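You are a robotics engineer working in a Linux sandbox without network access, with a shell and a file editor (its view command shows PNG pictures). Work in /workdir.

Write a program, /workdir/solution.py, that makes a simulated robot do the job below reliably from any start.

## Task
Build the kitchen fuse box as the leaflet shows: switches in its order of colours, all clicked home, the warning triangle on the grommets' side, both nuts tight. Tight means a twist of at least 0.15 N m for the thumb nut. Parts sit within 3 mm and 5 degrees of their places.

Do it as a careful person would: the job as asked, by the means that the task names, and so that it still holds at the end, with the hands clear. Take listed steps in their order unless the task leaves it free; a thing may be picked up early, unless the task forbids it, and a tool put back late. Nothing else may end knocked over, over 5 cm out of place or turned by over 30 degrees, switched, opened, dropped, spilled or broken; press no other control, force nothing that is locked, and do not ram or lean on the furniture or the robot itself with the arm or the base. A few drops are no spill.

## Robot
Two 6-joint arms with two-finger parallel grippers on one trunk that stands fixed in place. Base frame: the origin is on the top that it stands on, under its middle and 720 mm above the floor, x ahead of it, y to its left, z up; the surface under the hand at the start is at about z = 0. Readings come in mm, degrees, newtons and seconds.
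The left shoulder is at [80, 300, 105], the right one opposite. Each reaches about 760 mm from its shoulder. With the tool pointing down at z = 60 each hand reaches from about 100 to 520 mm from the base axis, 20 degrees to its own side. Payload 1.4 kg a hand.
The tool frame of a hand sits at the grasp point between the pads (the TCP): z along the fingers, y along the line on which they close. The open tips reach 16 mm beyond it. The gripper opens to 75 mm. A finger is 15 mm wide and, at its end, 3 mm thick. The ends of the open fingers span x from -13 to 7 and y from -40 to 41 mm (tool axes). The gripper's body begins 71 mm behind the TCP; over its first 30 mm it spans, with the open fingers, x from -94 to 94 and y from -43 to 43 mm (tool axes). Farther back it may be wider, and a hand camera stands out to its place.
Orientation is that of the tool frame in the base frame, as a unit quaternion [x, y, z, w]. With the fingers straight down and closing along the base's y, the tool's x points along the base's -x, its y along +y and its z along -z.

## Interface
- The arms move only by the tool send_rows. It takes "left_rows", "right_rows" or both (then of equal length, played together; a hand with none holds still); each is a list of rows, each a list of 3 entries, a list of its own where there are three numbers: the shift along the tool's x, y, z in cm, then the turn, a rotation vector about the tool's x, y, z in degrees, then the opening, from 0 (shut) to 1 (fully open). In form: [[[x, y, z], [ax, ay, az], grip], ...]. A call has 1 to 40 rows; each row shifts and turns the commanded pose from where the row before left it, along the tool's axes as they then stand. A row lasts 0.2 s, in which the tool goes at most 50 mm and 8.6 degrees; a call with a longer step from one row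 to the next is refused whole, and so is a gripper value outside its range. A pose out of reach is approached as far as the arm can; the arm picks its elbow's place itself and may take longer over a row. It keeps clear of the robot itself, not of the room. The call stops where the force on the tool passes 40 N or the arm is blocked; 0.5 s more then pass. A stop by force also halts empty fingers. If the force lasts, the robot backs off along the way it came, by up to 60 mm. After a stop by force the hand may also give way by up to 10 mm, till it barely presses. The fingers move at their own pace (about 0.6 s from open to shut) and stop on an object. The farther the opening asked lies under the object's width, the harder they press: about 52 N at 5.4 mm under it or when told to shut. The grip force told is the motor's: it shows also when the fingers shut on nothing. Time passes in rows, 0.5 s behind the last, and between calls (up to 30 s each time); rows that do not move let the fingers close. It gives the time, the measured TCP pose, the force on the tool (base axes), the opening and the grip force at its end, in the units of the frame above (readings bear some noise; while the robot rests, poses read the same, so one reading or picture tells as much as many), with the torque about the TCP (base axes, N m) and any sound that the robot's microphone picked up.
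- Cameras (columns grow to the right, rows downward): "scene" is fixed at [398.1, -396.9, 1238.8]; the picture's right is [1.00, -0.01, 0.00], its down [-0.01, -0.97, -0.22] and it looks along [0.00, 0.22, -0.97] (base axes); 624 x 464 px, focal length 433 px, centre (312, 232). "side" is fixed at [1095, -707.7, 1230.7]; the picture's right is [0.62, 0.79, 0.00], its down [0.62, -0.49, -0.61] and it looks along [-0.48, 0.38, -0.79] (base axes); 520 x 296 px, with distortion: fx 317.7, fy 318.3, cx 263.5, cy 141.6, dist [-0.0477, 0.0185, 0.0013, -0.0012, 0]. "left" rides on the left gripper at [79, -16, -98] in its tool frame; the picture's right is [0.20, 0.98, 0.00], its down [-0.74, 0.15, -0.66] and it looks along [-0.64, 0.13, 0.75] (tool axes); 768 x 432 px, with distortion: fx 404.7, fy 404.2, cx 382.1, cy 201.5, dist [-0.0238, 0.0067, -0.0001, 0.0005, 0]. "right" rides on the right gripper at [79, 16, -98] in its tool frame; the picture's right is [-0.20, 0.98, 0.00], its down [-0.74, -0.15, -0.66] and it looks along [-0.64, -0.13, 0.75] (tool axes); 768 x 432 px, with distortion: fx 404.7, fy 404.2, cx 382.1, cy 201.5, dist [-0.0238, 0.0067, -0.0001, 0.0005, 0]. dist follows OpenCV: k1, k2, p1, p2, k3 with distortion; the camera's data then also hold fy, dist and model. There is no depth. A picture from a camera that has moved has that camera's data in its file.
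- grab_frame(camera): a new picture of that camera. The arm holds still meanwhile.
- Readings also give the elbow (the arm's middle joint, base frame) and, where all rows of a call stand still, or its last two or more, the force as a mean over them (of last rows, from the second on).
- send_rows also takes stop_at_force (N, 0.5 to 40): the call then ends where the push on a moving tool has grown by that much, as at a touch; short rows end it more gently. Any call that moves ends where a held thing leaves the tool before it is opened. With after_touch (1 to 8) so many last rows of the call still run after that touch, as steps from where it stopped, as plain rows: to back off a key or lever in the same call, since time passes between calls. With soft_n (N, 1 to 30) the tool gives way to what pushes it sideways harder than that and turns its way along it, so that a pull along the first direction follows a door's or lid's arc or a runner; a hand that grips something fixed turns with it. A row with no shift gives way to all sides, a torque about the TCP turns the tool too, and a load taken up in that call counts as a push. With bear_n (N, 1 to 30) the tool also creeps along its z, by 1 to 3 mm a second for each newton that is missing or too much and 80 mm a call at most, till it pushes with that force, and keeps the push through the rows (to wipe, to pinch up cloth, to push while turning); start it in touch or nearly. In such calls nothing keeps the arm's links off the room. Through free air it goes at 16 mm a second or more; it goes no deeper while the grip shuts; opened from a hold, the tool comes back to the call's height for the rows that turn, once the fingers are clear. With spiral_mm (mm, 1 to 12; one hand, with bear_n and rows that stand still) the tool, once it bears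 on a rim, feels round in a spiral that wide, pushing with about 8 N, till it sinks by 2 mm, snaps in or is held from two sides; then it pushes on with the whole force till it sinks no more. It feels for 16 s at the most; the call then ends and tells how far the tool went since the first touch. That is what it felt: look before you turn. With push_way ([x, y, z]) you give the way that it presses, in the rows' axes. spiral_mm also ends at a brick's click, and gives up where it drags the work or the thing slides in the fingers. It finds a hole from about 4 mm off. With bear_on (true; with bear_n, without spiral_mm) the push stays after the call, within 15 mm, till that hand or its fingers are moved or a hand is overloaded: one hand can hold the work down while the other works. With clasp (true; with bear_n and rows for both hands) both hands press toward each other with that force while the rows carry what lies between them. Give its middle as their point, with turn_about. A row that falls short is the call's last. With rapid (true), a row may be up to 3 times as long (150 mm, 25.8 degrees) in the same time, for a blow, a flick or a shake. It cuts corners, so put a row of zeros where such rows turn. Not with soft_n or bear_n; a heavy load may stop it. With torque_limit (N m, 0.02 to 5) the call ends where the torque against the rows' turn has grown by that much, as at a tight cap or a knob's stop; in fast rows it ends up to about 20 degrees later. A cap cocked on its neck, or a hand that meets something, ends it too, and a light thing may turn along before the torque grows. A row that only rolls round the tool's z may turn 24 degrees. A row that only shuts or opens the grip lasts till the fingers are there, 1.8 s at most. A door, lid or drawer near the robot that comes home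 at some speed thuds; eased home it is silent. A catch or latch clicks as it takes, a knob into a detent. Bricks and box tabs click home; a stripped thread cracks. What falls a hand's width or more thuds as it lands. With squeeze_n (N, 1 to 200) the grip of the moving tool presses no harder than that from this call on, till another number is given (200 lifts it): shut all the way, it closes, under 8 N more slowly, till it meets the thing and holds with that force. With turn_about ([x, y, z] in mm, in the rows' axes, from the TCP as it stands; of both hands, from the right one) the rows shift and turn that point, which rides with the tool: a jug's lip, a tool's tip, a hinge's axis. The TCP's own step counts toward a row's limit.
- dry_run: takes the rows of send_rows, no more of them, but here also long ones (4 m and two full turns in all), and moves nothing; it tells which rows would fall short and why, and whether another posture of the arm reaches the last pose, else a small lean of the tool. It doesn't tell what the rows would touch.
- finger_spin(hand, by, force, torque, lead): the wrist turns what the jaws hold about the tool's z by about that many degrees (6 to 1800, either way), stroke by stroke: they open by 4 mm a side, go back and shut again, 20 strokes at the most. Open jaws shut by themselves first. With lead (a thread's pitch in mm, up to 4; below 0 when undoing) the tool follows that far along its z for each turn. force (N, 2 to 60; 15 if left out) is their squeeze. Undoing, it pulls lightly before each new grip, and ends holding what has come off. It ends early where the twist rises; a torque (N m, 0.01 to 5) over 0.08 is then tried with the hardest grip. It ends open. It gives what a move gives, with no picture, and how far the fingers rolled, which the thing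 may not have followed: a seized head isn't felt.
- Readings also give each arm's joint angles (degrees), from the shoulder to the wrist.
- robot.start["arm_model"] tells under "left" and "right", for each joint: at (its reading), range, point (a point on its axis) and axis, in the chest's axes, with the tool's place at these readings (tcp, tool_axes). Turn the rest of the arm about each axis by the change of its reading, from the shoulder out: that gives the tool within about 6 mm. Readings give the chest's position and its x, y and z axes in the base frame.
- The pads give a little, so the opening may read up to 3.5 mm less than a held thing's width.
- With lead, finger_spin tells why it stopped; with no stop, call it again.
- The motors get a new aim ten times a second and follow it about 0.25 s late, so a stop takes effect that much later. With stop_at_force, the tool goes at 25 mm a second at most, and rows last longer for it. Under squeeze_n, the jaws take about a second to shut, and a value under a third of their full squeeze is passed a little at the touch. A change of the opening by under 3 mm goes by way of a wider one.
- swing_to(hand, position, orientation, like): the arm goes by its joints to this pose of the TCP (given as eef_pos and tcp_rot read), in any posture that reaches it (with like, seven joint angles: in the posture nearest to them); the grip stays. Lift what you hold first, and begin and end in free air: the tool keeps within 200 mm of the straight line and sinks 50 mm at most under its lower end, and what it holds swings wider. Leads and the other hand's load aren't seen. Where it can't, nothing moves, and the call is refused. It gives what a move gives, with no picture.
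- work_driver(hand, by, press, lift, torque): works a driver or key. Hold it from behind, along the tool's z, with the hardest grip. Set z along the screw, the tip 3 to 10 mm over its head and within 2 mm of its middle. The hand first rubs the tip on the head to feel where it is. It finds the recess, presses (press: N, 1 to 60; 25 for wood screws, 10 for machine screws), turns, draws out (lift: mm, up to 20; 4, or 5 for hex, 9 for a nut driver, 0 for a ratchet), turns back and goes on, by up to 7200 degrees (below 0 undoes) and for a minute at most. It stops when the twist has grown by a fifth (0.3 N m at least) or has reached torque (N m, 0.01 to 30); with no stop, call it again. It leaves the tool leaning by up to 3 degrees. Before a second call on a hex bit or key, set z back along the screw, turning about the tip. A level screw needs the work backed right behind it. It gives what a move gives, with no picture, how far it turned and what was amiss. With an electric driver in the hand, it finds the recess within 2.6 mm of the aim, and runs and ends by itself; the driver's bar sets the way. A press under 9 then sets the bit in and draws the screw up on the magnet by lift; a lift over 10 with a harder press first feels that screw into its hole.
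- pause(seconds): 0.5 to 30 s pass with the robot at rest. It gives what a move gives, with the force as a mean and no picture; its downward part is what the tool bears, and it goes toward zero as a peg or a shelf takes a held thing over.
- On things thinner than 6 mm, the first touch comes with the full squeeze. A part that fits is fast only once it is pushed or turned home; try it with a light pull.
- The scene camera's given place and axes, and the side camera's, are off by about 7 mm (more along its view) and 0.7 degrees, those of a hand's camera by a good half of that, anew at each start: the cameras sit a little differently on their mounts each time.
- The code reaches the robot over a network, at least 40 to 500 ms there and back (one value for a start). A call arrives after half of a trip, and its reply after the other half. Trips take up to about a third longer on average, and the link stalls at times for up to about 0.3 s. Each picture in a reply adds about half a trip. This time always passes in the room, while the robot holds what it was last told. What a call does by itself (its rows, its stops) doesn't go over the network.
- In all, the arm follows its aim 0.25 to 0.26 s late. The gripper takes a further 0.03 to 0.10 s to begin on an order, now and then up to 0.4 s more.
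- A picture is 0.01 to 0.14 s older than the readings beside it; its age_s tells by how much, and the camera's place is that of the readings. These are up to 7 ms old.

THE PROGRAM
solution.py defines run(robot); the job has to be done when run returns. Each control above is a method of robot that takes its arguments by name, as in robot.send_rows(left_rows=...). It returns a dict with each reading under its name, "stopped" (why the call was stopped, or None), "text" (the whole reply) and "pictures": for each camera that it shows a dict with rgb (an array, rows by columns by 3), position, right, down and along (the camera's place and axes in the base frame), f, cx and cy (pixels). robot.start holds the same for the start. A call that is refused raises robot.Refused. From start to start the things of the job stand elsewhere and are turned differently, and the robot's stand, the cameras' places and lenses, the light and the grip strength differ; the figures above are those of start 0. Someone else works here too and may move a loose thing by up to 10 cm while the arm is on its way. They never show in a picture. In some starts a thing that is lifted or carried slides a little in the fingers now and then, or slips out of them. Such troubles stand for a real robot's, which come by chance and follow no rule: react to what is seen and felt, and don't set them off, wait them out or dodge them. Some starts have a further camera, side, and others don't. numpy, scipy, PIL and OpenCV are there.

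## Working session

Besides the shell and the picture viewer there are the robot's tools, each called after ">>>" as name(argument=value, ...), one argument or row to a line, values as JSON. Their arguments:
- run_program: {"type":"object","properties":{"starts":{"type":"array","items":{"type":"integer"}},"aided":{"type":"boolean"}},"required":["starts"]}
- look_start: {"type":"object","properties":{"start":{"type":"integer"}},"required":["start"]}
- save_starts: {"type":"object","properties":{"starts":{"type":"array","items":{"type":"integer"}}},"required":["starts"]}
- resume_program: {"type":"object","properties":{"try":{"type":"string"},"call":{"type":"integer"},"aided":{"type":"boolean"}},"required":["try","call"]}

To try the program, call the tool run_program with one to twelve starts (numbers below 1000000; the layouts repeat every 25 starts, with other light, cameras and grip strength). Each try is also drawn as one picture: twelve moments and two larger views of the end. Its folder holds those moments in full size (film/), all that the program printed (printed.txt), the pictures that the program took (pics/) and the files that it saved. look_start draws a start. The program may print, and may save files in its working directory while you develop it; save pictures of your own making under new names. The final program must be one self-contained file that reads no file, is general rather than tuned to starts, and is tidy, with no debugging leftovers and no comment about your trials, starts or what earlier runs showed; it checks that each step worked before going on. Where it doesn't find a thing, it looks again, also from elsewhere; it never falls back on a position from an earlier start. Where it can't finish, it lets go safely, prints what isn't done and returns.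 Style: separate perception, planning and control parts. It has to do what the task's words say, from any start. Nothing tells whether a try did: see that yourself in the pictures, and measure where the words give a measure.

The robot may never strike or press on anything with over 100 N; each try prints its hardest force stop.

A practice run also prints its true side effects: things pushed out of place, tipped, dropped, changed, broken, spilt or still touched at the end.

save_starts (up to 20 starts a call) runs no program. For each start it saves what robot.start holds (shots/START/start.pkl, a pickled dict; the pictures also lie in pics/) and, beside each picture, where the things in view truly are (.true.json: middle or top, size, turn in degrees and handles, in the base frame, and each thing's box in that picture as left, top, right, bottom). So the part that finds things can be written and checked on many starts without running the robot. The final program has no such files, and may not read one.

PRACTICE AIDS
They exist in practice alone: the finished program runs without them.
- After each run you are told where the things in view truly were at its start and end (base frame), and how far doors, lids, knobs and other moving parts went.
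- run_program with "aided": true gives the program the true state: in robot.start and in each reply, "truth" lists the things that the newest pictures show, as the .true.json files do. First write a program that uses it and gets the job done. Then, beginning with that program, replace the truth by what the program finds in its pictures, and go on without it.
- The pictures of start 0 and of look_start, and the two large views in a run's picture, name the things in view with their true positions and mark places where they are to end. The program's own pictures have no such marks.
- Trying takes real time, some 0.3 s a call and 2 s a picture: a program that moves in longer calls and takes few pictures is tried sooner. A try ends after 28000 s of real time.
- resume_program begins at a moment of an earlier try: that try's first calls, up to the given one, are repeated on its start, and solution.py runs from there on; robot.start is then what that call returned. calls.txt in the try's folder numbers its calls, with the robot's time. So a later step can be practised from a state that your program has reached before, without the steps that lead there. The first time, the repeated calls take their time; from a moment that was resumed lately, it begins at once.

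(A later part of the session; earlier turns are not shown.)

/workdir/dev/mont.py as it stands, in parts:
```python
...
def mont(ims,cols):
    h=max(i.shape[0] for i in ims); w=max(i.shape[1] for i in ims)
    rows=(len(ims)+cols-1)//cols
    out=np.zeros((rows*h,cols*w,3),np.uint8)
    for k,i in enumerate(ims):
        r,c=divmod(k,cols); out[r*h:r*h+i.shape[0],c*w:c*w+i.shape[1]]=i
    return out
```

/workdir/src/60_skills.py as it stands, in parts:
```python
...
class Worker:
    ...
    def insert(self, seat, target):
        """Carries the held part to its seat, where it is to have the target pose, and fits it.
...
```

>>> run_program(
  starts=[112,108,133,137,125,127,128,129,131,132,136,139],
)

```text
start 112: the program ran to its end; ended at 2642 s after 1082 calls; force stops 0; side effects: none; picture: runs/037_start112/film.png
truly, at the start (base frame, mm): busbar comb middle [154.0, 16.0, 5.0], turned 56.0 degrees; cable grommet middle [370.0, -150.0, 10.0], turned 55.0 degrees; cable grommet middle [198.0, -261.0, 10.0], turned -57.0 degrees; fuse box cover middle [516.0, -362.0, 34.0], turned 51.0 degrees; red main switch middle [470.0, 384.0, 41.0], turned -86.0 degrees; surge protector base middle [572.0, 359.0, 29.0], turned 149.0 degrees; black leakage switch middle [209.0, 478.0, 41.0], turned -173.0 degrees; purple hob breaker middle [371.0, 306.0, 41.0], turned -84.0 degrees; blue oven breaker middle [374.0, 196.0, 41.0], turned -86.0 degrees; yellow socket breaker middle [384.0, 441.0, 41.0], turned -89.0 degrees; orange fridge breaker middle [393.0, 256.0, 41.0], turned -82.0 degrees; green light breaker middle [338.0, 376.0, 41.0], turned -115.0 degrees; surge cartridge middle [212.0, 252.0, 12.0], turned 132.0 degrees; blue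 neutral bar middle [335.0, 522.0, 12.0], turned -108.0 degrees; green earth bar middle [167.0, 127.0, 12.0], turned 105.0 degrees; clear window middle [157.0, -152.0, 9.0], turned -23.0 degrees
truly, at the end (base frame, mm): busbar comb middle [295.0, -16.0, 72.0], turned 90.0 degrees; cable grommet middle [247.0, 75.0, 26.0], turned 89.0 degrees; cable grommet middle [247.0, 20.0, 26.0], turned 90.0 degrees; fuse box cover middle [331.0, 21.0, 71.0], turned -90.0 degrees; red main switch middle [330.0, 92.0, 59.0], turned -90.0 degrees; surge protector base middle [330.0, 65.0, 48.0], turned -90.0 degrees; black leakage switch middle [330.0, 38.0, 59.0], turned -90.0 degrees; purple hob breaker middle [330.0, 11.0, 59.0], turned -90.0 degrees; blue oven breaker middle [330.0, -7.0, 59.0], turned -90.0 degrees; yellow socket breaker middle [330.0, -25.0, 59.0], turned -90.0 degrees; orange fridge breaker middle [330.0, -43.0, 59.0], turned -90.0 degrees; green light breaker middle [330.0, -61.0, 59.0], turned -90.0 degrees; surge cartridge middle [330.0, 65.0, 80.0], turned -90.0 degrees; blue neutral bar middle [394.0, 45.0, 28.0], turned 90.0 degrees; green earth bar middle [394.0, -35.0, 28.0], turned 90.0 degrees; clear window middle [331.0, 21.0, 110.0], turned -90.0 degrees
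Trying again, as the yellow breaker is not seen where it was.
The fuse box is built.

start 108: the program ran to its end; ended at 2655 s after 1090 calls; force stops 0; side effects: none; picture: runs/037_start108/film.png
truly, at the start (base frame, mm): busbar comb middle [527.0, 579.0, 5.0], turned 3.0 degrees; cable grommet middle [222.0, 51.0, 10.0], turned -88.0 degrees; cable grommet middle [111.0, 183.0, 10.0], turned 78.0 degrees; fuse box cover middle [567.0, -92.0, 34.0], turned -87.0 degrees; red main switch middle [514.0, 533.0, 41.0], turned -89.0 degrees; surge protector base middle [389.0, 727.0, 29.0], turned 114.0 degrees; black leakage switch middle [519.0, 654.0, 41.0], turned 0.0 degrees; purple hob breaker middle [342.0, 485.0, 41.0], turned -79.0 degrees; blue oven breaker middle [348.0, 404.0, 41.0], turned -87.0 degrees; yellow socket breaker middle [306.0, 639.0, 41.0], turned -98.0 degrees; orange fridge breaker middle [364.0, 445.0, 41.0], turned -90.0 degrees; green light breaker middle [333.0, 590.0, 41.0], turned -82.0 degrees; surge cartridge middle [228.0, 366.0, 12.0], turned 62.0 degrees; blue neutral bar middle [160.0, 296.0, 12.0], turned 76.0 degrees; green earth bar middle [145.0, 477.0, 12.0], turned 19.0 degrees; clear window middle [191.0, -57.0, 9.0], turned -169.0 degrees
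truly, at the end (base frame, mm): busbar comb middle [295.0, 184.0, 72.0], turned 89.0 degrees; cable grommet middle [246.0, 275.0, 26.0], turned 90.0 degrees; cable grommet middle [246.0, 220.0, 26.0], turned -89.0 degrees; fuse box cover middle [330.0, 221.0, 71.0], turned -90.0 degrees; red main switch middle [330.0, 292.0, 59.0], turned -90.0 degrees; surge protector base middle [330.0, 265.0, 48.0], turned -90.0 degrees; black leakage switch middle [330.0, 238.0, 59.0], turned -90.0 degrees; purple hob breaker middle [330.0, 211.0, 59.0], turned -90.0 degrees; blue oven breaker middle [330.0, 193.0, 59.0], turned -90.0 degrees; yellow socket breaker middle [330.0, 175.0, 59.0], turned -90.0 degrees; orange fridge breaker middle [330.0, 157.0, 59.0], turned -90.0 degrees; green light breaker middle [330.0, 139.0, 59.0], turned -90.0 degrees; surge cartridge middle [330.0, 265.0, 80.0], turned -91.0 degrees; blue neutral bar middle [394.0, 245.0, 28.0], turned -91.0 degrees; green earth bar middle [394.0, 165.0, 28.0], turned -90.0 degrees; clear window middle [330.0, 221.0, 110.0], turned 90.0 degrees
Trying again, as there is no room for the fingers at the cable grommet.
Trying again, as there is no free path.
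Trying again, as the arm fell short.
Trying again, as there is no room to turn the nut.
The fuse box is built.

start 133: the program ran to its end; ended at 2725 s after 1192 calls; force stops 0; side effects: none; picture: runs/037_start133/film.png
truly, at the start (base frame, mm): busbar comb middle [527.0, 579.0, 5.0], turned 3.0 degrees; cable grommet middle [222.0, 51.0, 10.0], turned -88.0 degrees; cable grommet middle [111.0, 183.0, 10.0], turned 78.0 degrees; fuse box cover middle [567.0, -92.0, 34.0], turned -87.0 degrees; red main switch middle [514.0, 533.0, 41.0], turned -89.0 degrees; surge protector base middle [389.0, 727.0, 29.0], turned 114.0 degrees; black leakage switch middle [519.0, 654.0, 41.0], turned 0.0 degrees; purple hob breaker middle [342.0, 485.0, 41.0], turned -79.0 degrees; blue oven breaker middle [348.0, 404.0, 41.0], turned -87.0 degrees; yellow socket breaker middle [306.0, 639.0, 41.0], turned -98.0 degrees; orange fridge breaker middle [364.0, 445.0, 41.0], turned -90.0 degrees; green light breaker middle [333.0, 590.0, 41.0], turned -82.0 degrees; surge cartridge middle [228.0, 366.0, 12.0], turned 62.0 degrees; blue neutral bar middle [160.0, 296.0, 12.0], turned 76.0 degrees; green earth bar middle [145.0, 477.0, 12.0], turned 19.0 degrees; clear window middle [191.0, -57.0, 9.0], turned -169.0 degrees
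truly, at the end (base frame, mm): busbar comb middle [295.0, 184.0, 72.0], turned 91.0 degrees; cable grommet middle [246.0, 275.0, 26.0], turned 90.0 degrees; cable grommet middle [246.0, 220.0, 26.0], turned 90.0 degrees; fuse box cover middle [329.0, 221.0, 71.0], turned -90.0 degrees; red main switch middle [330.0, 292.0, 59.0], turned -90.0 degrees; surge protector base middle [330.0, 265.0, 48.0], turned -90.0 degrees; black leakage switch middle [330.0, 238.0, 59.0], turned -90.0 degrees; purple hob breaker middle [330.0, 211.0, 59.0], turned -90.0 degrees; blue oven breaker middle [330.0, 193.0, 59.0], turned -90.0 degrees; yellow socket breaker middle [330.0, 175.0, 59.0], turned -90.0 degrees; orange fridge breaker middle [330.0, 157.0, 59.0], turned -90.0 degrees; green light breaker middle [330.0, 139.0, 59.0], turned -90.0 degrees; surge cartridge middle [330.0, 265.0, 81.0], turned -90.0 degrees; blue neutral bar middle [394.0, 245.0, 28.0], turned -90.0 degrees; green earth bar middle [394.0, 165.0, 28.0], turned -90.0 degrees; clear window middle [329.0, 221.0, 110.0], turned 90.0 degrees
Trying again, as the blue neutral bar is not seen where it was.
Trying again, as there is no free path.
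Trying again, as stopped in row 7 (left hand): the held thing left the tool; the commanded pose is now the measured one.
Trying again, as stopped in row 10 (left hand): the held thing left the tool; the commanded pose is now the measured one.
Trying again, as stopped in row 10 (left hand): the held thing left the tool; the commanded pose is now the measured one.
Trying again, as the arm fell short.
Trying again, as the arm fell short.
Trying again, as there is no room to turn the nut.
The fuse box is built.

start 137: the program ran to its end; ended at 2559 s after 1240 calls; force stops 0; side effects: none; picture: runs/037_start137/film.png
truly, at the start (base frame, mm): busbar comb middle [154.0, 16.0, 5.0], turned 56.0 degrees; cable grommet middle [370.0, -150.0, 10.0], turned 55.0 degrees; cable grommet middle [198.0, -261.0, 10.0], turned -57.0 degrees; fuse box cover middle [516.0, -362.0, 34.0], turned 51.0 degrees; red main switch middle [470.0, 384.0, 41.0], turned -86.0 degrees; surge protector base middle [572.0, 359.0, 29.0], turned 149.0 degrees; black leakage switch middle [209.0, 478.0, 41.0], turned -173.0 degrees; purple hob breaker middle [371.0, 306.0, 41.0], turned -84.0 degrees; blue oven breaker middle [374.0, 196.0, 41.0], turned -86.0 degrees; yellow socket breaker middle [384.0, 441.0, 41.0], turned -89.0 degrees; orange fridge breaker middle [393.0, 256.0, 41.0], turned -82.0 degrees; green light breaker middle [338.0, 376.0, 41.0], turned -115.0 degrees; surge cartridge middle [212.0, 252.0, 12.0], turned 132.0 degrees; blue neutral bar middle [335.0, 522.0, 12.0], turned -108.0 degrees; green earth bar middle [167.0, 127.0, 12.0], turned 105.0 degrees; clear window middle [157.0, -152.0, 9.0], turned -23.0 degrees
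truly, at the end (base frame, mm): busbar comb middle [295.0, -16.0, 72.0], turned 90.0 degrees; cable grommet middle [247.0, 75.0, 26.0], turned 90.0 degrees; cable grommet middle [247.0, 20.0, 26.0], turned 90.0 degrees; fuse box cover middle [331.0, 20.0, 71.0], turned -90.0 degrees; red main switch middle [330.0, 92.0, 59.0], turned -90.0 degrees; surge protector base middle [330.0, 65.0, 48.0], turned -90.0 degrees; black leakage switch middle [330.0, 38.0, 59.0], turned -90.0 degrees; purple hob breaker middle [330.0, 11.0, 59.0], turned -90.0 degrees; blue oven breaker middle [330.0, -7.0, 59.0], turned -90.0 degrees; yellow socket breaker middle [330.0, -25.0, 59.0], turned -90.0 degrees; orange fridge breaker middle [330.0, -43.0, 59.0], turned -90.0 degrees; green light breaker middle [330.0, -61.0, 59.0], turned -90.0 degrees; surge cartridge middle [330.0, 65.0, 80.0], turned -90.0 degrees; blue neutral bar middle [394.0, 45.0, 28.0], turned 90.0 degrees; green earth bar middle [394.0, -35.0, 28.0], turned 90.0 degrees; clear window middle [331.0, 20.0, 110.0], turned -90.0 degrees
Trying again, as the nut does not get tight.
The fuse box is built.

start 125: the program ran to its end; ended at 2302 s after 1040 calls; force stops 0; side effects: none; picture: runs/037_start125/film.png
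truly, at the start (base frame, mm): busbar comb middle [97.0, 127.0, 5.0], turned -54.0 degrees; cable grommet middle [178.0, -248.0, 10.0], turned 167.0 degrees; cable grommet middle [187.0, -358.0, 10.0], turned -32.0 degrees; fuse box cover middle [623.0, -469.0, 34.0], turned -174.0 degrees; red main switch middle [589.0, 159.0, 41.0], turned 19.0 degrees; surge protector base middle [449.0, 232.0, 29.0], turned 143.0 degrees; black leakage switch middle [173.0, 314.0, 41.0], turned 157.0 degrees; purple hob breaker middle [355.0, 99.0, 41.0], turned -87.0 degrees; blue oven breaker middle [298.0, -12.0, 41.0], turned -87.0 degrees; yellow socket breaker middle [361.0, 213.0, 41.0], turned -119.0 degrees; orange fridge breaker middle [349.0, 48.0, 41.0], turned -86.0 degrees; green light breaker middle [397.0, 149.0, 41.0], turned -86.0 degrees; surge cartridge middle [237.0, 179.0, 12.0], turned 174.0 degrees; blue neutral bar middle [305.0, -387.0, 12.0], turned -61.0 degrees; green earth bar middle [526.0, 287.0, 12.0], turned -115.0 degrees; clear window middle [388.0, -568.0, 9.0], turned -18.0 degrees
truly, at the end (base frame, mm): busbar comb middle [295.0, -217.0, 72.0], turned 90.0 degrees; cable grommet middle [246.0, -180.0, 26.0], turned -90.0 degrees; cable grommet middle [246.0, -125.0, 26.0], turned -90.0 degrees; fuse box cover middle [330.0, -180.0, 71.0], turned -90.0 degrees; red main switch middle [330.0, -108.0, 59.0], turned -90.0 degrees; surge protector base middle [330.0, -135.0, 48.0], turned -90.0 degrees; black leakage switch middle [330.0, -162.0, 59.0], turned -90.0 degrees; purple hob breaker middle [330.0, -189.0, 59.0], turned -90.0 degrees; blue oven breaker middle [330.0, -207.0, 59.0], turned -90.0 degrees; yellow socket breaker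 middle [330.0, -225.0, 59.0], turned -90.0 degrees; orange fridge breaker middle [330.0, -243.0, 59.0], turned -90.0 degrees; green light breaker middle [330.0, -261.0, 59.0], turned -90.0 degrees; surge cartridge middle [330.0, -135.0, 81.0], turned 90.0 degrees; blue neutral bar middle [394.0, -155.0, 28.0], turned -90.0 degrees; green earth bar middle [394.0, -235.0, 28.0], turned 90.0 degrees; clear window middle [330.0, -180.0, 110.0], turned 90.0 degrees
The fuse box is built.

start 127: the program ran to its end; ended at 2423 s after 1111 calls; force stops 0; side effects: none; picture: runs/037_start127/film.png
truly, at the start (base frame, mm): busbar comb middle [138.0, 115.0, 5.0], turned -64.0 degrees; cable grommet middle [201.0, -469.0, 10.0], turned -74.0 degrees; cable grommet middle [194.0, -260.0, 10.0], turned -14.0 degrees; fuse box cover middle [551.0, -513.0, 34.0], turned -59.0 degrees; red main switch middle [439.0, 301.0, 41.0], turned -28.0 degrees; surge protector base middle [544.0, 182.0, 29.0], turned -9.0 degrees; black leakage switch middle [157.0, 224.0, 41.0], turned -56.0 degrees; purple hob breaker middle [251.0, 13.0, 41.0], turned -89.0 degrees; blue oven breaker middle [298.0, -39.0, 41.0], turned -92.0 degrees; yellow socket breaker middle [260.0, 182.0, 41.0], turned -79.0 degrees; orange fridge breaker middle [411.0, 22.0, 41.0], turned -85.0 degrees; green light breaker middle [386.0, 134.0, 41.0], turned -114.0 degrees; surge cartridge middle [335.0, 344.0, 12.0], turned -91.0 degrees; blue neutral bar middle [285.0, 250.0, 12.0], turned 84.0 degrees; green earth bar middle [155.0, -186.0, 12.0], turned 170.0 degrees; clear window middle [329.0, -467.0, 9.0], turned -85.0 degrees
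truly, at the end (base frame, mm): busbar comb middle [295.0, -215.0, 72.0], turned 90.0 degrees; cable grommet middle [246.0, -125.0, 26.0], turned 90.0 degrees; cable grommet middle [246.0, -180.0, 26.0], turned -90.0 degrees; fuse box cover middle [329.0, -179.0, 71.0], turned -90.0 degrees; red main switch middle [330.0, -108.0, 59.0], turned -90.0 degrees; surge protector base middle [330.0, -135.0, 48.0], turned -90.0 degrees; black leakage switch middle [330.0, -162.0, 59.0], turned -90.0 degrees; purple hob breaker middle [330.0, -189.0, 59.0], turned -90.0 degrees; blue oven breaker middle [330.0, -207.0, 59.0], turned -90.0 degrees; yellow socket breaker middle [330.0, -225.0, 59.0], turned -90.0 degrees; orange fridge breaker middle [330.0, -243.0, 59.0], turned -90.0 degrees; green light breaker middle [330.0, -261.0, 59.0], turned -90.0 degrees; surge cartridge middle [330.0, -135.0, 80.0], turned 90.0 degrees; blue neutral bar middle [394.0, -155.0, 28.0], turned -90.0 degrees; green earth bar middle [394.0, -235.0, 28.0], turned 90.0 degrees; clear window middle [329.0, -179.0, 110.0], turned -90.0 degrees
Trying again, as the blue neutral bar is not seen where it was.
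Trying again, as the fuse box cover sits badly.
The fuse box is built.

start 128: the program ran to its end; ended at 2253 s after 935 calls; force stops 0; side effects: none; picture: runs/037_start128/film.png
truly, at the start (base frame, mm): busbar comb middle [74.0, 550.0, 5.0], turned -123.0 degrees; cable grommet middle [108.0, 46.0, 10.0], turned 159.0 degrees; cable grommet middle [145.0, 181.0, 10.0], turned 84.0 degrees; fuse box cover middle [589.0, -121.0, 34.0], turned 133.0 degrees; red main switch middle [470.0, 641.0, 41.0], turned 31.0 degrees; surge protector base middle [186.0, 388.0, 29.0], turned 96.0 degrees; black leakage switch middle [559.0, 661.0, 41.0], turned 157.0 degrees; purple hob breaker middle [359.0, 504.0, 41.0], turned -103.0 degrees; blue oven breaker middle [370.0, 411.0, 41.0], turned -89.0 degrees; yellow socket breaker middle [339.0, 601.0, 41.0], turned -122.0 degrees; orange fridge breaker middle [408.0, 456.0, 41.0], turned -89.0 degrees; green light breaker middle [477.0, 556.0, 41.0], turned -104.0 degrees; surge cartridge middle [434.0, 359.0, 12.0], turned 19.0 degrees; blue neutral bar middle [360.0, 695.0, 12.0], turned -173.0 degrees; green earth bar middle [158.0, 301.0, 12.0], turned -166.0 degrees; clear window middle [360.0, -214.0, 9.0], turned -124.0 degrees
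truly, at the end (base frame, mm): busbar comb middle [296.0, 183.0, 72.0], turned 91.0 degrees; cable grommet middle [246.0, 275.0, 26.0], turned -90.0 degrees; cable grommet middle [246.0, 220.0, 26.0], turned -90.0 degrees; fuse box cover middle [329.0, 219.0, 71.0], turned -90.0 degrees; red main switch middle [330.0, 292.0, 59.0], turned -90.0 degrees; surge protector base middle [330.0, 265.0, 48.0], turned -90.0 degrees; black leakage switch middle [330.0, 238.0, 59.0], turned -90.0 degrees; purple hob breaker middle [330.0, 211.0, 59.0], turned -90.0 degrees; blue oven breaker middle [330.0, 193.0, 59.0], turned -90.0 degrees; yellow socket breaker middle [330.0, 175.0, 59.0], turned -90.0 degrees; orange fridge breaker middle [330.0, 157.0, 59.0], turned -90.0 degrees; green light breaker middle [330.0, 139.0, 59.0], turned -90.0 degrees; surge cartridge middle [330.0, 265.0, 80.0], turned 89.0 degrees; blue neutral bar middle [394.0, 245.0, 28.0], turned 90.0 degrees; green earth bar middle [394.0, 165.0, 28.0], turned 91.0 degrees; clear window middle [329.0, 219.0, 110.0], turned -90.0 degrees
Trying again, as the surge cartridge has slid too far in the fingers.
Trying again, as the fuse box cover is not seen where it was.
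Trying again, as the thumb nut is not seen where it was.
The fuse box is built.

start 129: the program ran to its end; ended at 3053 s after 1319 calls; force stops 0; side effects: none; picture: runs/037_start129/film.png
truly, at the start (base frame, mm): busbar comb middle [312.0, 408.0, 5.0], turned 12.0 degrees; cable grommet middle [191.0, 19.0, 10.0], turned 7.0 degrees; cable grommet middle [144.0, -446.0, 10.0], turned -127.0 degrees; fuse box cover middle [494.0, -400.0, 34.0], turned 12.0 degrees; red main switch middle [480.0, 245.0, 41.0], turned -111.0 degrees; surge protector base middle [469.0, 339.0, 29.0], turned -121.0 degrees; black leakage switch middle [536.0, 420.0, 41.0], turned 113.0 degrees; purple hob breaker middle [372.0, 195.0, 41.0], turned -78.0 degrees; blue oven breaker middle [382.0, 87.0, 41.0], turned -85.0 degrees; yellow socket breaker middle [265.0, 297.0, 41.0], turned -73.0 degrees; orange fridge breaker middle [377.0, 144.0, 41.0], turned -93.0 degrees; green light breaker middle [368.0, 285.0, 41.0], turned -109.0 degrees; surge cartridge middle [133.0, 175.0, 12.0], turned -29.0 degrees; blue neutral bar middle [139.0, -164.0, 12.0], turned -135.0 degrees; green earth bar middle [242.0, 83.0, 12.0], turned 3.0 degrees; clear window middle [268.0, -454.0, 9.0], turned 99.0 degrees
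truly, at the end (base frame, mm): busbar comb middle [294.0, -115.0, 72.0], turned 90.0 degrees; cable grommet middle [246.0, -25.0, 26.0], turned -90.0 degrees; cable grommet middle [247.0, -80.0, 26.0], turned -90.0 degrees; fuse box cover middle [329.0, -80.0, 71.0], turned -90.0 degrees; red main switch middle [330.0, -8.0, 59.0], turned -90.0 degrees; surge protector base middle [330.0, -35.0, 48.0], turned -90.0 degrees; black leakage switch middle [330.0, -62.0, 59.0], turned -90.0 degrees; purple hob breaker middle [330.0, -89.0, 59.0], turned -90.0 degrees; blue oven breaker middle [330.0, -107.0, 59.0], turned -90.0 degrees; yellow socket breaker middle [330.0, -125.0, 59.0], turned -90.0 degrees; orange fridge breaker middle [330.0, -143.0, 59.0], turned -90.0 degrees; green light breaker middle [330.0, -161.0, 59.0], turned -91.0 degrees; surge cartridge middle [330.0, -35.0, 80.0], turned -89.0 degrees; blue neutral bar middle [394.0, -55.0, 28.0], turned -90.0 degrees; green earth bar middle [394.0, -135.0, 28.0], turned -90.0 degrees; clear window middle [329.0, -80.0, 110.0], turned -90.0 degrees
Trying again, as there is no free path.
Trying again, as there is no free path.
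Trying again, as there is no free path.
Trying again, as there is no free path.
Trying again, as there is no free path.
Trying again, as stopped in row 8 (left hand): the held thing left the tool; the commanded pose is now the measured one.
Trying again, as there is no free path.
Trying again, as the blue breaker is not seen in the fingers.
Trying again, as the blue breaker is not to be found.
Trying again, as the blue breaker is not seen where it was.
Trying again, as the blue breaker is not seen where it was.
Trying again, as the blue breaker is not seen where it was.
Trying again, as stopped in row 9 (right hand): the held thing left the tool; the commanded pose is now the measured one.
The fuse box is built.

start 131: the program ran to its end; ended at 2162 s after 1002 calls; force stops 0; side effects: none; picture: runs/037_start131/film.png
truly, at the start (base frame, mm): busbar comb middle [143.0, 134.0, 5.0], turned 12.0 degrees; cable grommet middle [271.0, -355.0, 10.0], turned 107.0 degrees; cable grommet middle [178.0, -350.0, 10.0], turned -164.0 degrees; fuse box cover middle [533.0, -470.0, 34.0], turned 92.0 degrees; red main switch middle [440.0, 124.0, 41.0], turned 2.0 degrees; surge protector base middle [239.0, 232.0, 29.0], turned -167.0 degrees; black leakage switch middle [554.0, 243.0, 41.0], turned -57.0 degrees; purple hob breaker middle [338.0, 147.0, 41.0], turned -93.0 degrees; blue oven breaker middle [377.0, 47.0, 41.0], turned -86.0 degrees; yellow socket breaker middle [422.0, 255.0, 41.0], turned -102.0 degrees; orange fridge breaker middle [346.0, 104.0, 41.0], turned -90.0 degrees; green light breaker middle [335.0, 199.0, 41.0], turned -106.0 degrees; surge cartridge middle [514.0, 331.0, 12.0], turned -6.0 degrees; blue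 neutral bar middle [84.0, 44.0, 12.0], turned -12.0 degrees; green earth bar middle [164.0, 13.0, 12.0], turned 118.0 degrees; clear window middle [331.0, -382.0, 9.0], turned -89.0 degrees
truly, at the end (base frame, mm): busbar comb middle [295.0, -167.0, 72.0], turned 91.0 degrees; cable grommet middle [247.0, -75.0, 26.0], turned -90.0 degrees; cable grommet middle [246.0, -130.0, 26.0], turned -90.0 degrees; fuse box cover middle [329.0, -129.0, 71.0], turned -90.0 degrees; red main switch middle [330.0, -58.0, 59.0], turned -90.0 degrees; surge protector base middle [330.0, -85.0, 48.0], turned -90.0 degrees; black leakage switch middle [330.0, -112.0, 59.0], turned -90.0 degrees; purple hob breaker middle [330.0, -139.0, 59.0], turned -90.0 degrees; blue oven breaker middle [330.0, -157.0, 59.0], turned -90.0 degrees; yellow socket breaker middle [330.0, -175.0, 59.0], turned -90.0 degrees; orange fridge breaker middle [330.0, -193.0, 59.0], turned -90.0 degrees; green light breaker middle [330.0, -211.0, 59.0], turned -90.0 degrees; surge cartridge middle [330.0, -85.0, 80.0], turned -90.0 degrees; blue neutral bar middle [394.0, -105.0, 28.0], turned -90.0 degrees; green earth bar middle [394.0, -185.0, 28.0], turned -90.0 degrees; clear window middle [329.0, -129.0, 110.0], turned 90.0 degrees
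The fuse box is built.

start 132: the program ran to its end; ended at 2184 s after 996 calls; force stops 0; side effects: none; picture: runs/037_start132/film.png
truly, at the start (base frame, mm): busbar comb middle [189.0, -218.0, 5.0], turned -95.0 degrees; cable grommet middle [270.0, -503.0, 10.0], turned -137.0 degrees; cable grommet middle [178.0, -315.0, 10.0], turned 45.0 degrees; fuse box cover middle [617.0, -499.0, 34.0], turned -12.0 degrees; red main switch middle [490.0, 275.0, 41.0], turned -58.0 degrees; surge protector base middle [136.0, 74.0, 29.0], turned 123.0 degrees; black leakage switch middle [371.0, 288.0, 41.0], turned 103.0 degrees; purple hob breaker middle [261.0, 6.0, 41.0], turned -97.0 degrees; blue oven breaker middle [377.0, -3.0, 41.0], turned -73.0 degrees; yellow socket breaker middle [323.0, 232.0, 41.0], turned -87.0 degrees; orange fridge breaker middle [364.0, 89.0, 41.0], turned -118.0 degrees; green light breaker middle [369.0, 185.0, 41.0], turned -83.0 degrees; surge cartridge middle [118.0, -75.0, 12.0], turned -97.0 degrees; blue neutral bar middle [223.0, 318.0, 12.0], turned 44.0 degrees; green earth bar middle [231.0, 117.0, 12.0], turned -109.0 degrees; clear window middle [395.0, -463.0, 9.0], turned -110.0 degrees
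truly, at the end (base frame, mm): busbar comb middle [295.0, -216.0, 72.0], turned 90.0 degrees; cable grommet middle [246.0, -125.0, 26.0], turned -90.0 degrees; cable grommet middle [246.0, -180.0, 26.0], turned -90.0 degrees; fuse box cover middle [331.0, -179.0, 71.0], turned -90.0 degrees; red main switch middle [330.0, -108.0, 59.0], turned -90.0 degrees; surge protector base middle [330.0, -135.0, 48.0], turned -90.0 degrees; black leakage switch middle [330.0, -162.0, 59.0], turned -90.0 degrees; purple hob breaker middle [330.0, -189.0, 59.0], turned -90.0 degrees; blue oven breaker middle [330.0, -207.0, 59.0], turned -90.0 degrees; yellow socket breaker middle [330.0, -225.0, 59.0], turned -90.0 degrees; orange fridge breaker middle [330.0, -243.0, 59.0], turned -90.0 degrees; green light breaker middle [330.0, -261.0, 59.0], turned -90.0 degrees; surge cartridge middle [330.0, -136.0, 80.0], turned -90.0 degrees; blue neutral bar middle [394.0, -155.0, 28.0], turned -90.0 degrees; green earth bar middle [394.0, -235.0, 28.0], turned -90.0 degrees; clear window middle [331.0, -179.0, 110.0], turned 90.0 degrees
Trying again, as the blue neutral bar is not seen where it was.
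Trying again, as there is no free path.
Trying again, as the yellow breaker is not seen where it was.
The fuse box is built.

start 136: the program ran to its end; ended at 2059 s after 930 calls; force stops 0; side effects: none; picture: runs/037_start136/film.png
truly, at the start (base frame, mm): busbar comb middle [185.0, 105.0, 5.0], turned -102.0 degrees; cable grommet middle [220.0, -253.0, 10.0], turned -112.0 degrees; cable grommet middle [76.0, -82.0, 10.0], turned -120.0 degrees; fuse box cover middle [542.0, -226.0, 34.0], turned 40.0 degrees; red main switch middle [655.0, 561.0, 41.0], turned -109.0 degrees; surge protector base middle [467.0, 588.0, 29.0], turned -49.0 degrees; black leakage switch middle [483.0, 486.0, 41.0], turned 49.0 degrees; purple hob breaker middle [343.0, 403.0, 41.0], turned -104.0 degrees; blue oven breaker middle [358.0, 279.0, 41.0], turned -78.0 degrees; yellow socket breaker middle [307.0, 496.0, 41.0], turned -73.0 degrees; orange fridge breaker middle [384.0, 339.0, 41.0], turned -108.0 degrees; green light breaker middle [364.0, 445.0, 41.0], turned -90.0 degrees; surge cartridge middle [163.0, 548.0, 12.0], turned 49.0 degrees; blue neutral bar middle [209.0, 277.0, 12.0], turned 107.0 degrees; green earth bar middle [372.0, 574.0, 12.0], turned 28.0 degrees; clear window middle [288.0, -106.0, 9.0], turned 10.0 degrees
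truly, at the end (base frame, mm): busbar comb middle [294.0, 85.0, 72.0], turned 90.0 degrees; cable grommet middle [246.0, 175.0, 26.0], turned -90.0 degrees; cable grommet middle [246.0, 120.0, 26.0], turned -90.0 degrees; fuse box cover middle [330.0, 121.0, 71.0], turned -90.0 degrees; red main switch middle [330.0, 192.0, 59.0], turned -90.0 degrees; surge protector base middle [330.0, 165.0, 48.0], turned -90.0 degrees; black leakage switch middle [330.0, 138.0, 59.0], turned -90.0 degrees; purple hob breaker middle [330.0, 111.0, 59.0], turned -90.0 degrees; blue oven breaker middle [330.0, 93.0, 59.0], turned -90.0 degrees; yellow socket breaker middle [330.0, 75.0, 59.0], turned -90.0 degrees; orange fridge breaker middle [330.0, 57.0, 59.0], turned -90.0 degrees; green light breaker middle [330.0, 39.0, 59.0], turned -90.0 degrees; surge cartridge middle [330.0, 165.0, 80.0], turned -91.0 degrees; blue neutral bar middle [394.0, 145.0, 28.0], turned 90.0 degrees; green earth bar middle [394.0, 65.0, 28.0], turned -90.0 degrees; clear window middle [330.0, 121.0, 110.0], turned 90.0 degrees
The fuse box is built.

start 139: the program ran to its end; ended at 2647 s after 1212 calls; force stops 0; side effects: none; picture: runs/037_start139/film.png
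truly, at the start (base frame, mm): busbar comb middle [46.0, 464.0, 5.0], turned 21.0 degrees; cable grommet middle [130.0, 185.0, 10.0], turned -75.0 degrees; cable grommet middle [362.0, 67.0, 10.0], turned 85.0 degrees; fuse box cover middle [491.0, -135.0, 34.0], turned 81.0 degrees; red main switch middle [254.0, 694.0, 41.0], turned -145.0 degrees; surge protector base middle [357.0, 662.0, 29.0], turned 116.0 degrees; black leakage switch middle [484.0, 586.0, 41.0], turned 14.0 degrees; purple hob breaker middle [357.0, 486.0, 41.0], turned -89.0 degrees; blue oven breaker middle [362.0, 394.0, 41.0], turned -117.0 degrees; yellow socket breaker middle [375.0, 588.0, 41.0], turned -99.0 degrees; orange fridge breaker middle [345.0, 445.0, 41.0], turned -90.0 degrees; green light breaker middle [399.0, 521.0, 41.0], turned -91.0 degrees; surge cartridge middle [203.0, 513.0, 12.0], turned 3.0 degrees; blue neutral bar middle [155.0, 313.0, 12.0], turned 104.0 degrees; green earth bar middle [275.0, 396.0, 12.0], turned 16.0 degrees; clear window middle [333.0, -88.0, 9.0], turned -88.0 degrees
truly, at the end (base frame, mm): busbar comb middle [295.0, 185.0, 72.0], turned 90.0 degrees; cable grommet middle [247.0, 220.0, 26.0], turned 90.0 degrees; cable grommet middle [246.0, 275.0, 26.0], turned -90.0 degrees; fuse box cover middle [330.0, 219.0, 71.0], turned -90.0 degrees; red main switch middle [330.0, 292.0, 59.0], turned -90.0 degrees; surge protector base middle [330.0, 265.0, 48.0], turned -90.0 degrees; black leakage switch middle [330.0, 238.0, 59.0], turned -90.0 degrees; purple hob breaker middle [330.0, 211.0, 59.0], turned -90.0 degrees; blue oven breaker middle [330.0, 193.0, 59.0], turned -90.0 degrees; yellow socket breaker middle [330.0,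 175.0, 59.0], turned -90.0 degrees; orange fridge breaker middle [330.0, 157.0, 59.0], turned -90.0 degrees; green light breaker middle [330.0, 139.0, 59.0], turned -90.0 degrees; surge cartridge middle [330.0, 265.0, 80.0], turned -90.0 degrees; blue neutral bar middle [394.0, 245.0, 28.0], turned -90.0 degrees; green earth bar middle [394.0, 165.0, 28.0], turned -91.0 degrees; clear window middle [330.0, 219.0, 110.0], turned -90.0 degrees
Trying again, as stopped in row 10 (left hand): the held thing left the tool; the commanded pose is now the measured one.
Trying again, as the fingers missed the surge protector base.
Trying again, as the fingers missed the surge protector base.
Trying again, as the fingers missed the surge protector base.
Trying again, as the fingers missed the surge protector base.
Trying again, as the fingers missed the surge protector base.
Trying again, as the fingers missed the surge protector base.
Trying again, as the fingers missed the surge protector base.
Trying again, as the surge protector base is not seen where it was.
Trying again, as the fingers missed the surge protector base.
The fuse box is built.
```

```bash
cd /workdir; cp solution.py /tmp/solution_037.py; cp -r src /tmp/src_037; ls runs/037_start137 runs/037_start137/film; ls runs/037_start137/pics | tail -8; tail -60 runs/037_start137/calls.txt | cut -c1-220 | head -30; cat dev/mont.py
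```

```text
runs/037_start137:
calls.txt
film
film.png
pics
printed.txt
solution.py

runs/037_start137/film:
00_0s.png
01_46s.png
02_137s.png
03_225s.png
04_373s.png
05_585s.png
06_890s.png
07_1103s.png
08_1363s.png
09_1680s.png
10_2180s.png
11_2559s.png
893_left.json
893_left.png
927_left.json
927_left.png
962_left.json
962_left.png
998_left.json
998_left.png
1181 2435.3 s swing_to
1182 2437.1 s send_rows
1183 2438.8 s send_rows
1184 2446.1 s send_rows
1185 2447.1 s send_rows
1186 2448.3 s send_rows
1187 2449.6 s send_rows
1188 2450.7 s send_rows
1189 2451.7 s send_rows
1190 2452.7 s send_rows
1191 2460.5 s send_rows
1192 2461.3 s swing_to
1193 2463.1 s send_rows
1194 2464.9 s send_rows
1195 2472.2 s send_rows
1196 2473.2 s send_rows
1197 2474.4 s send_rows
1198 2475.6 s send_rows
1199 2477.0 s send_rows
1200 2478.2 s send_rows
1201 2479.4 s send_rows
1202 2480.6 s send_rows
1203 2481.5 s send_rows
1204 2482.5 s send_rows
1205 2484.9 s send_rows
1206 2485.0 s grab_frame
1207 2490.6 s send_rows
1208 2491.4 s swing_to
1209 2498.1 s send_rows
1210 2498.9 s swing_to
import sys,pickle,numpy as np,cv2
def mont(ims,cols):
    h=max(i.shape[0] for i in ims); w=max(i.shape[1] for i in ims)
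    rows=(len(ims)+cols-1)//cols
    out=np.zeros((rows*h,cols*w,3),np.uint8)
    for k,i in enumerate(ims):
        r,c=divmod(k,cols); out[r*h:r*h+i.shape[0],c*w:c*w+i.shape[1]]=i
    return out
```

View /workdir/runs/037_start137/film.png

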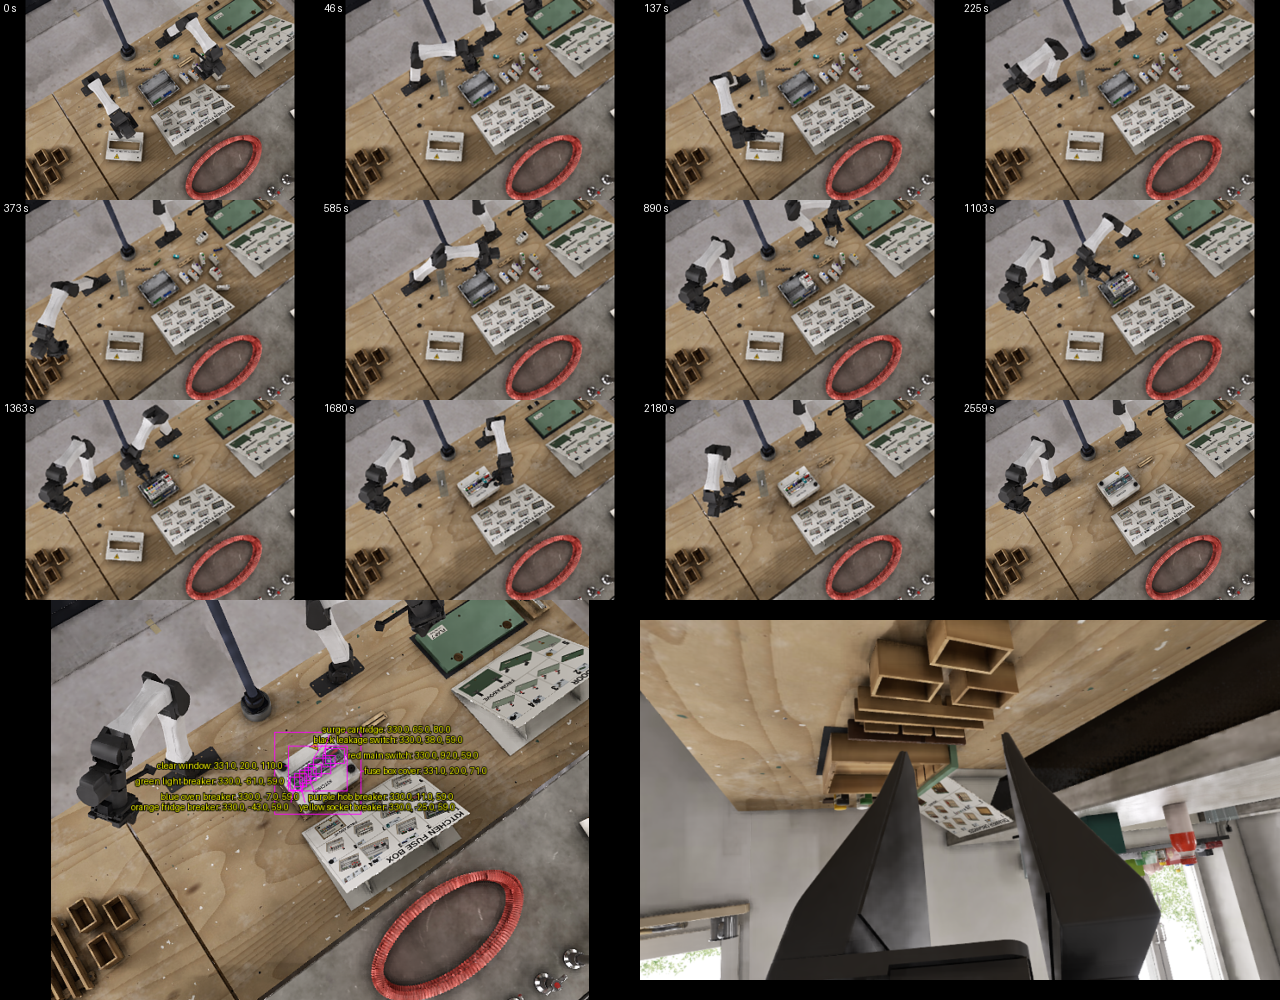

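```bash
cd /workdir; python - <<'E'
import glob,cv2,re,sys
sys.path.insert(0,'dev')
from mont import mont
ims=[]
for s in [112,108,133,137,125,127,128,129,131,132,136,139]:
    fs=sorted(glob.glob(f'runs/037_start{s}/pics/*.png'),key=lambda f:int(f.split('/')[-1].split('_')[0]))
    im=cv2.resize(cv2.imread(fs[-1]),(576,324),interpolation=cv2.INTER_AREA); cv2.putText(im,f'{s} {fs[-1].split("/")[-1]}',(5,20),0,0.6,(0,255,255),2); ims.append(im)
cv2.imwrite('/tmp/end037.png',mont(ims,3))
E
grep -h "nut" runs/034_start29/trace.txt | tail -12 | cut -c1-200; grep -hiE "twist|resist" runs/034_start*/trace.txt | tail -40 | cut -c1-160
```

```text
    [967 t=1937] fit thumb nut edges 0.66 of 82, colours 0.81 [-0.16 -0.23  1.29 -0.    0.05 -0.63]  
    [970 t=1942] fit thumb nut edges 0.64 of 82, colours 0.79 [ 1.39  0.23 -0.55 -0.02  0.07 -0.95]  
    [978 t=1962] fit thumb nut edges 0.65 of 56, colours 0.86 [ 0.34 -0.91 -0.58 -0.64 -0.05 -0.  ]  
    [980 t=1964] fit thumb nut edges 0.64 of 56, colours 0.87 [ 0.36 -0.53 -0.85 -0.15 -0.01  0.05]  
  [990 t=1986] SEATED thumb nut False [ 0.53 -0.95  5.08  0.12 -0.32  0.  ]
    [993 t=1990] fit thumb nut edges 0.86 of 66, colours 0.84 [ 1.7   1.54 -1.94  3.38  0.4   0.13]  
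    [996 t=1995] fit thumb nut edges 0.92 of 82, colours 0.94 [-0.22  0.54 -0.52 -1.02  1.03  0.06]  
  [996 t=1995] MISS thumb nut False True [0.71 1.03 4.42 1.   2.28 0.  ]
    [999 t=2004] fit thumb nut edges 0.80 of 82, colours 0.91 [-0.73 -1.18  0.12  0.15  0.16  0.02]  
    [1033 t=2078] fit thumb nut edges 0.76 of 82, colours 0.91 [-0.36 -0.24 -2.11 -0.03  0.08  0.06]  
    [1067 t=2153] fit thumb nut edges 0.75 of 82, colours 0.90 [-0.29 -0.24 -2.43 -0.15 -0.02  0.07]  
    [1103 t=2227] fit thumb nut edges 0.88 of 82, colours 0.93 [ 0.62  0.43 -2.27 -0.05  0.17 -0.02]  
    sweep 28 twist 0.09 M [-0.03, -0.09, 0.09] j6 -89 13.0 [755 t=1681] off  F [4.2, -0.1, 3.0] w 24.0 []
    sweep 1 twist 0.10 M [-0.01, -0.01, 0.1] j6 -92 51.7 [758 t=1685] off  F [4.8, -0.6, 2.6] w 23.6 []
    sweep 1 twist 0.07 M [-0.04, 0.17, 0.07] j6 -95 52.5 [759 t=1686] off  F [4.5, -1.3, 2.5] w 23.6 []
    sweep 28 twist 0.30 M [0.05, 0.01, 0.3] j6 -88 13.8 [766 t=1708] off  F [5.2, -0.4, 2.6] w 23.9 []
    sweep 1 twist 0.32 M [0.14, 0.49, 0.32] j6 -90 52.2 [769 t=1711] off  F [6.1, -1.1, 3.9] w 23.3 []
    sweep 1 twist 0.33 M [0.29, 0.52, 0.33] j6 -92 52.1 [770 t=1712] off  F [7.1, -0.6, 3.9] w 23.3 []
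    sweep 1 twist 0.37 M [0.1, 0.08, 0.37] j6 -93 52.4 [771 t=1714] off  F [5.3, -1.4, 2.4] w 23.3 []
    sweep 1 twist 0.35 M [0.16, 0.05, 0.35] j6 -94 51.9 [772 t=1715] off  F [4.5, -1.7, 1.2] w 23.3 []
    sweep 31 twist 0.08 M [-0.19, -0.19, 0.08] j6 -110 16.4 [798 t=1770] off [ -0.63  -0.66   6.09  -0.1   -0.25 -47.23] F [1.7, -2.4, 3.5] w 23.8 []
    sweep 28 twist 0.08 M [-0.23, -0.18, 0.08] j6 -90 13.1 [813 t=1806] off  F [2.0, -2.1, 1.6] w 23.7 []
    sweep 1 twist 0.12 M [-0.1, -0.21, 0.12] j6 -93 52.9 [816 t=1810] off  F [0.4, -3.0, 1.6] w 23.4 []
    sweep 1 twist 0.08 M [-0.1, -0.19, 0.08] j6 -96 52.7 [817 t=1811] off  F [0.8, -4.5, 1.6] w 23.4 []
    sweep 28 twist 0.09 M [-0.06, -0.15, 0.09] j6 -90 13.6 [824 t=1832] off  F [2.4, -2.1, 3.7] w 24.0 []
    sweep 1 twist 0.12 M [-0.23, -0.27, 0.12] j6 -92 53.3 [827 t=1836] off  F [1.3, -1.4, 2.0] w 23.7 []
    sweep 1 twist 0.10 M [-0.28, -0.26, 0.1] j6 -95 53.5 [828 t=1837] off  F [1.4, -2.3, 1.5] w 23.7 []
    sweep 28 twist 0.13 M [-0.13, -0.15, 0.13] j6 -90 9.2 [835 t=1858] off  F [2.3, -2.2, 2.9] w 24.7 []
    sweep 1 twist 0.10 M [0.14, 0.24, 0.1] j6 -93 52.5 [838 t=1862] off  F [3.6, -2.3, 2.8] w 23.7 []
    sweep 1 twist 0.07 M [0.04, 0.08, 0.07] j6 -96 52.2 [839 t=1863] off  F [3.0, -3.5, 2.3] w 23.7 []
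    sweep 28 twist 0.10 M [-0.22, -0.23, 0.1] j6 -90 15.7 [847 t=1885] off  F [1.6, -2.2, 1.3] w 23.4 []
    sweep 1 twist 0.09 M [-0.04, -0.03, 0.09] j6 -92 52.0 [850 t=1888] off  F [3.0, -2.6, 0.8] w 23.0 []
    sweep 1 twist 0.09 M [-0.12, -0.1, 0.09] j6 -95 52.6 [851 t=1890] off  F [1.5, -1.9, 2.1] w 23.0 []
    sweep 28 twist 0.08 M [-0.09, -0.2, 0.08] j6 -90 14.9 [858 t=1911] off  F [2.7, -2.0, 3.5] w 24.2 []
    sweep 1 twist 0.10 M [-0.06, -0.05, 0.1] j6 -93 52.6 [861 t=1915] off  F [2.1, -3.7, 3.5] w 23.6 []
    sweep 1 twist 0.07 M [0.0, -0.09, 0.07] j6 -95 52.9 [862 t=1916] off  F [1.5, -3.0, 2.8] w 23.6 []
    sweep 28 twist 0.10 M [-0.14, -0.11, 0.1] j6 -90 15.0 [869 t=1937] off  F [2.5, -1.2, 3.4] w 23.9 []
    sweep 1 twist 0.08 M [-0.27, -0.2, 0.08] j6 -92 54.0 [872 t=1940] off  F [2.8, -2.1, 0.7] w 23.7 []
    sweep 1 twist 0.09 M [-0.32, -0.23, 0.09] j6 -94 53.5 [873 t=1942] off  F [1.2, -2.7, 0.5] w 23.7 []
    sweep 28 twist 0.07 M [-0.17, -0.24, 0.07] j6 -89 16.1 [881 t=1963] off  F [1.3, -1.7, 1.3] w 23.8 []
    sweep 1 twist 0.09 M [-0.32, -0.33, 0.09] j6 -92 52.7 [884 t=1967] off  F [1.0, -1.9, 0.5] w 23.4 []
    sweep 1 twist 0.09 M [-0.36, -0.39, 0.09] j6 -94 53.0 [885 t=1968] off  F [-0.2, -2.7, 1.2] w 23.4 []
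    sweep 28 twist 0.07 M [-0.12, -0.19, 0.07] j6 -90 14.0 [893 t=1991] off  F [3.1, -1.8, 1.9] w 23.9 []
    sweep 1 twist 0.09 M [-0.06, -0.07, 0.09] j6 -92 53.9 [896 t=1994] off  F [2.1, -3.0, 3.2] w 23.4 []
    sweep 1 twist 0.11 M [0.11, 0.11, 0.11] j6 -95 54.1 [897 t=1995] off  F [2.8, -3.6, 2.0] w 23.4 []
    sweep 28 twist 0.31 M [0.06, -0.04, 0.31] j6 -89 14.3 [904 t=2017] off  F [3.0, -2.4, 2.4] w 24.0 []
    sweep 1 twist 0.28 M [0.1, -0.09, 0.28] j6 -90 52.4 [907 t=2020] off  F [2.4, -4.6, 1.6] w 23.8 []
    sweep 1 twist 0.34 M [0.26, 0.1, 0.34] j6 -92 52.4 [908 t=2022] off  F [3.1, -5.5, 2.3] w 23.8 []
    sweep 1 twist 0.30 M [-0.01, -0.15, 0.3] j6 -93 52.4 [909 t=2023] off  F [1.7, -3.1, 1.7] w 23.8 []
    sweep 1 twist 0.36 M [0.06, -0.07, 0.36] j6 -95 52.3 [910 t=2024] off  F [1.5, -4.7, 0.9] w 23.8 []
    sweep 1 twist 0.37 M [0.12, -0.08, 0.37] j6 -96 51.9 [911 t=2026] off  F [1.4, -4.4, 2.2] w 23.8 []
    sweep 1 twist 0.40 M [0.35, 0.1, 0.4] j6 -98 51.9 [912 t=2027] off  F [1.3, -4.9, 3.2] w 23.8 []
```

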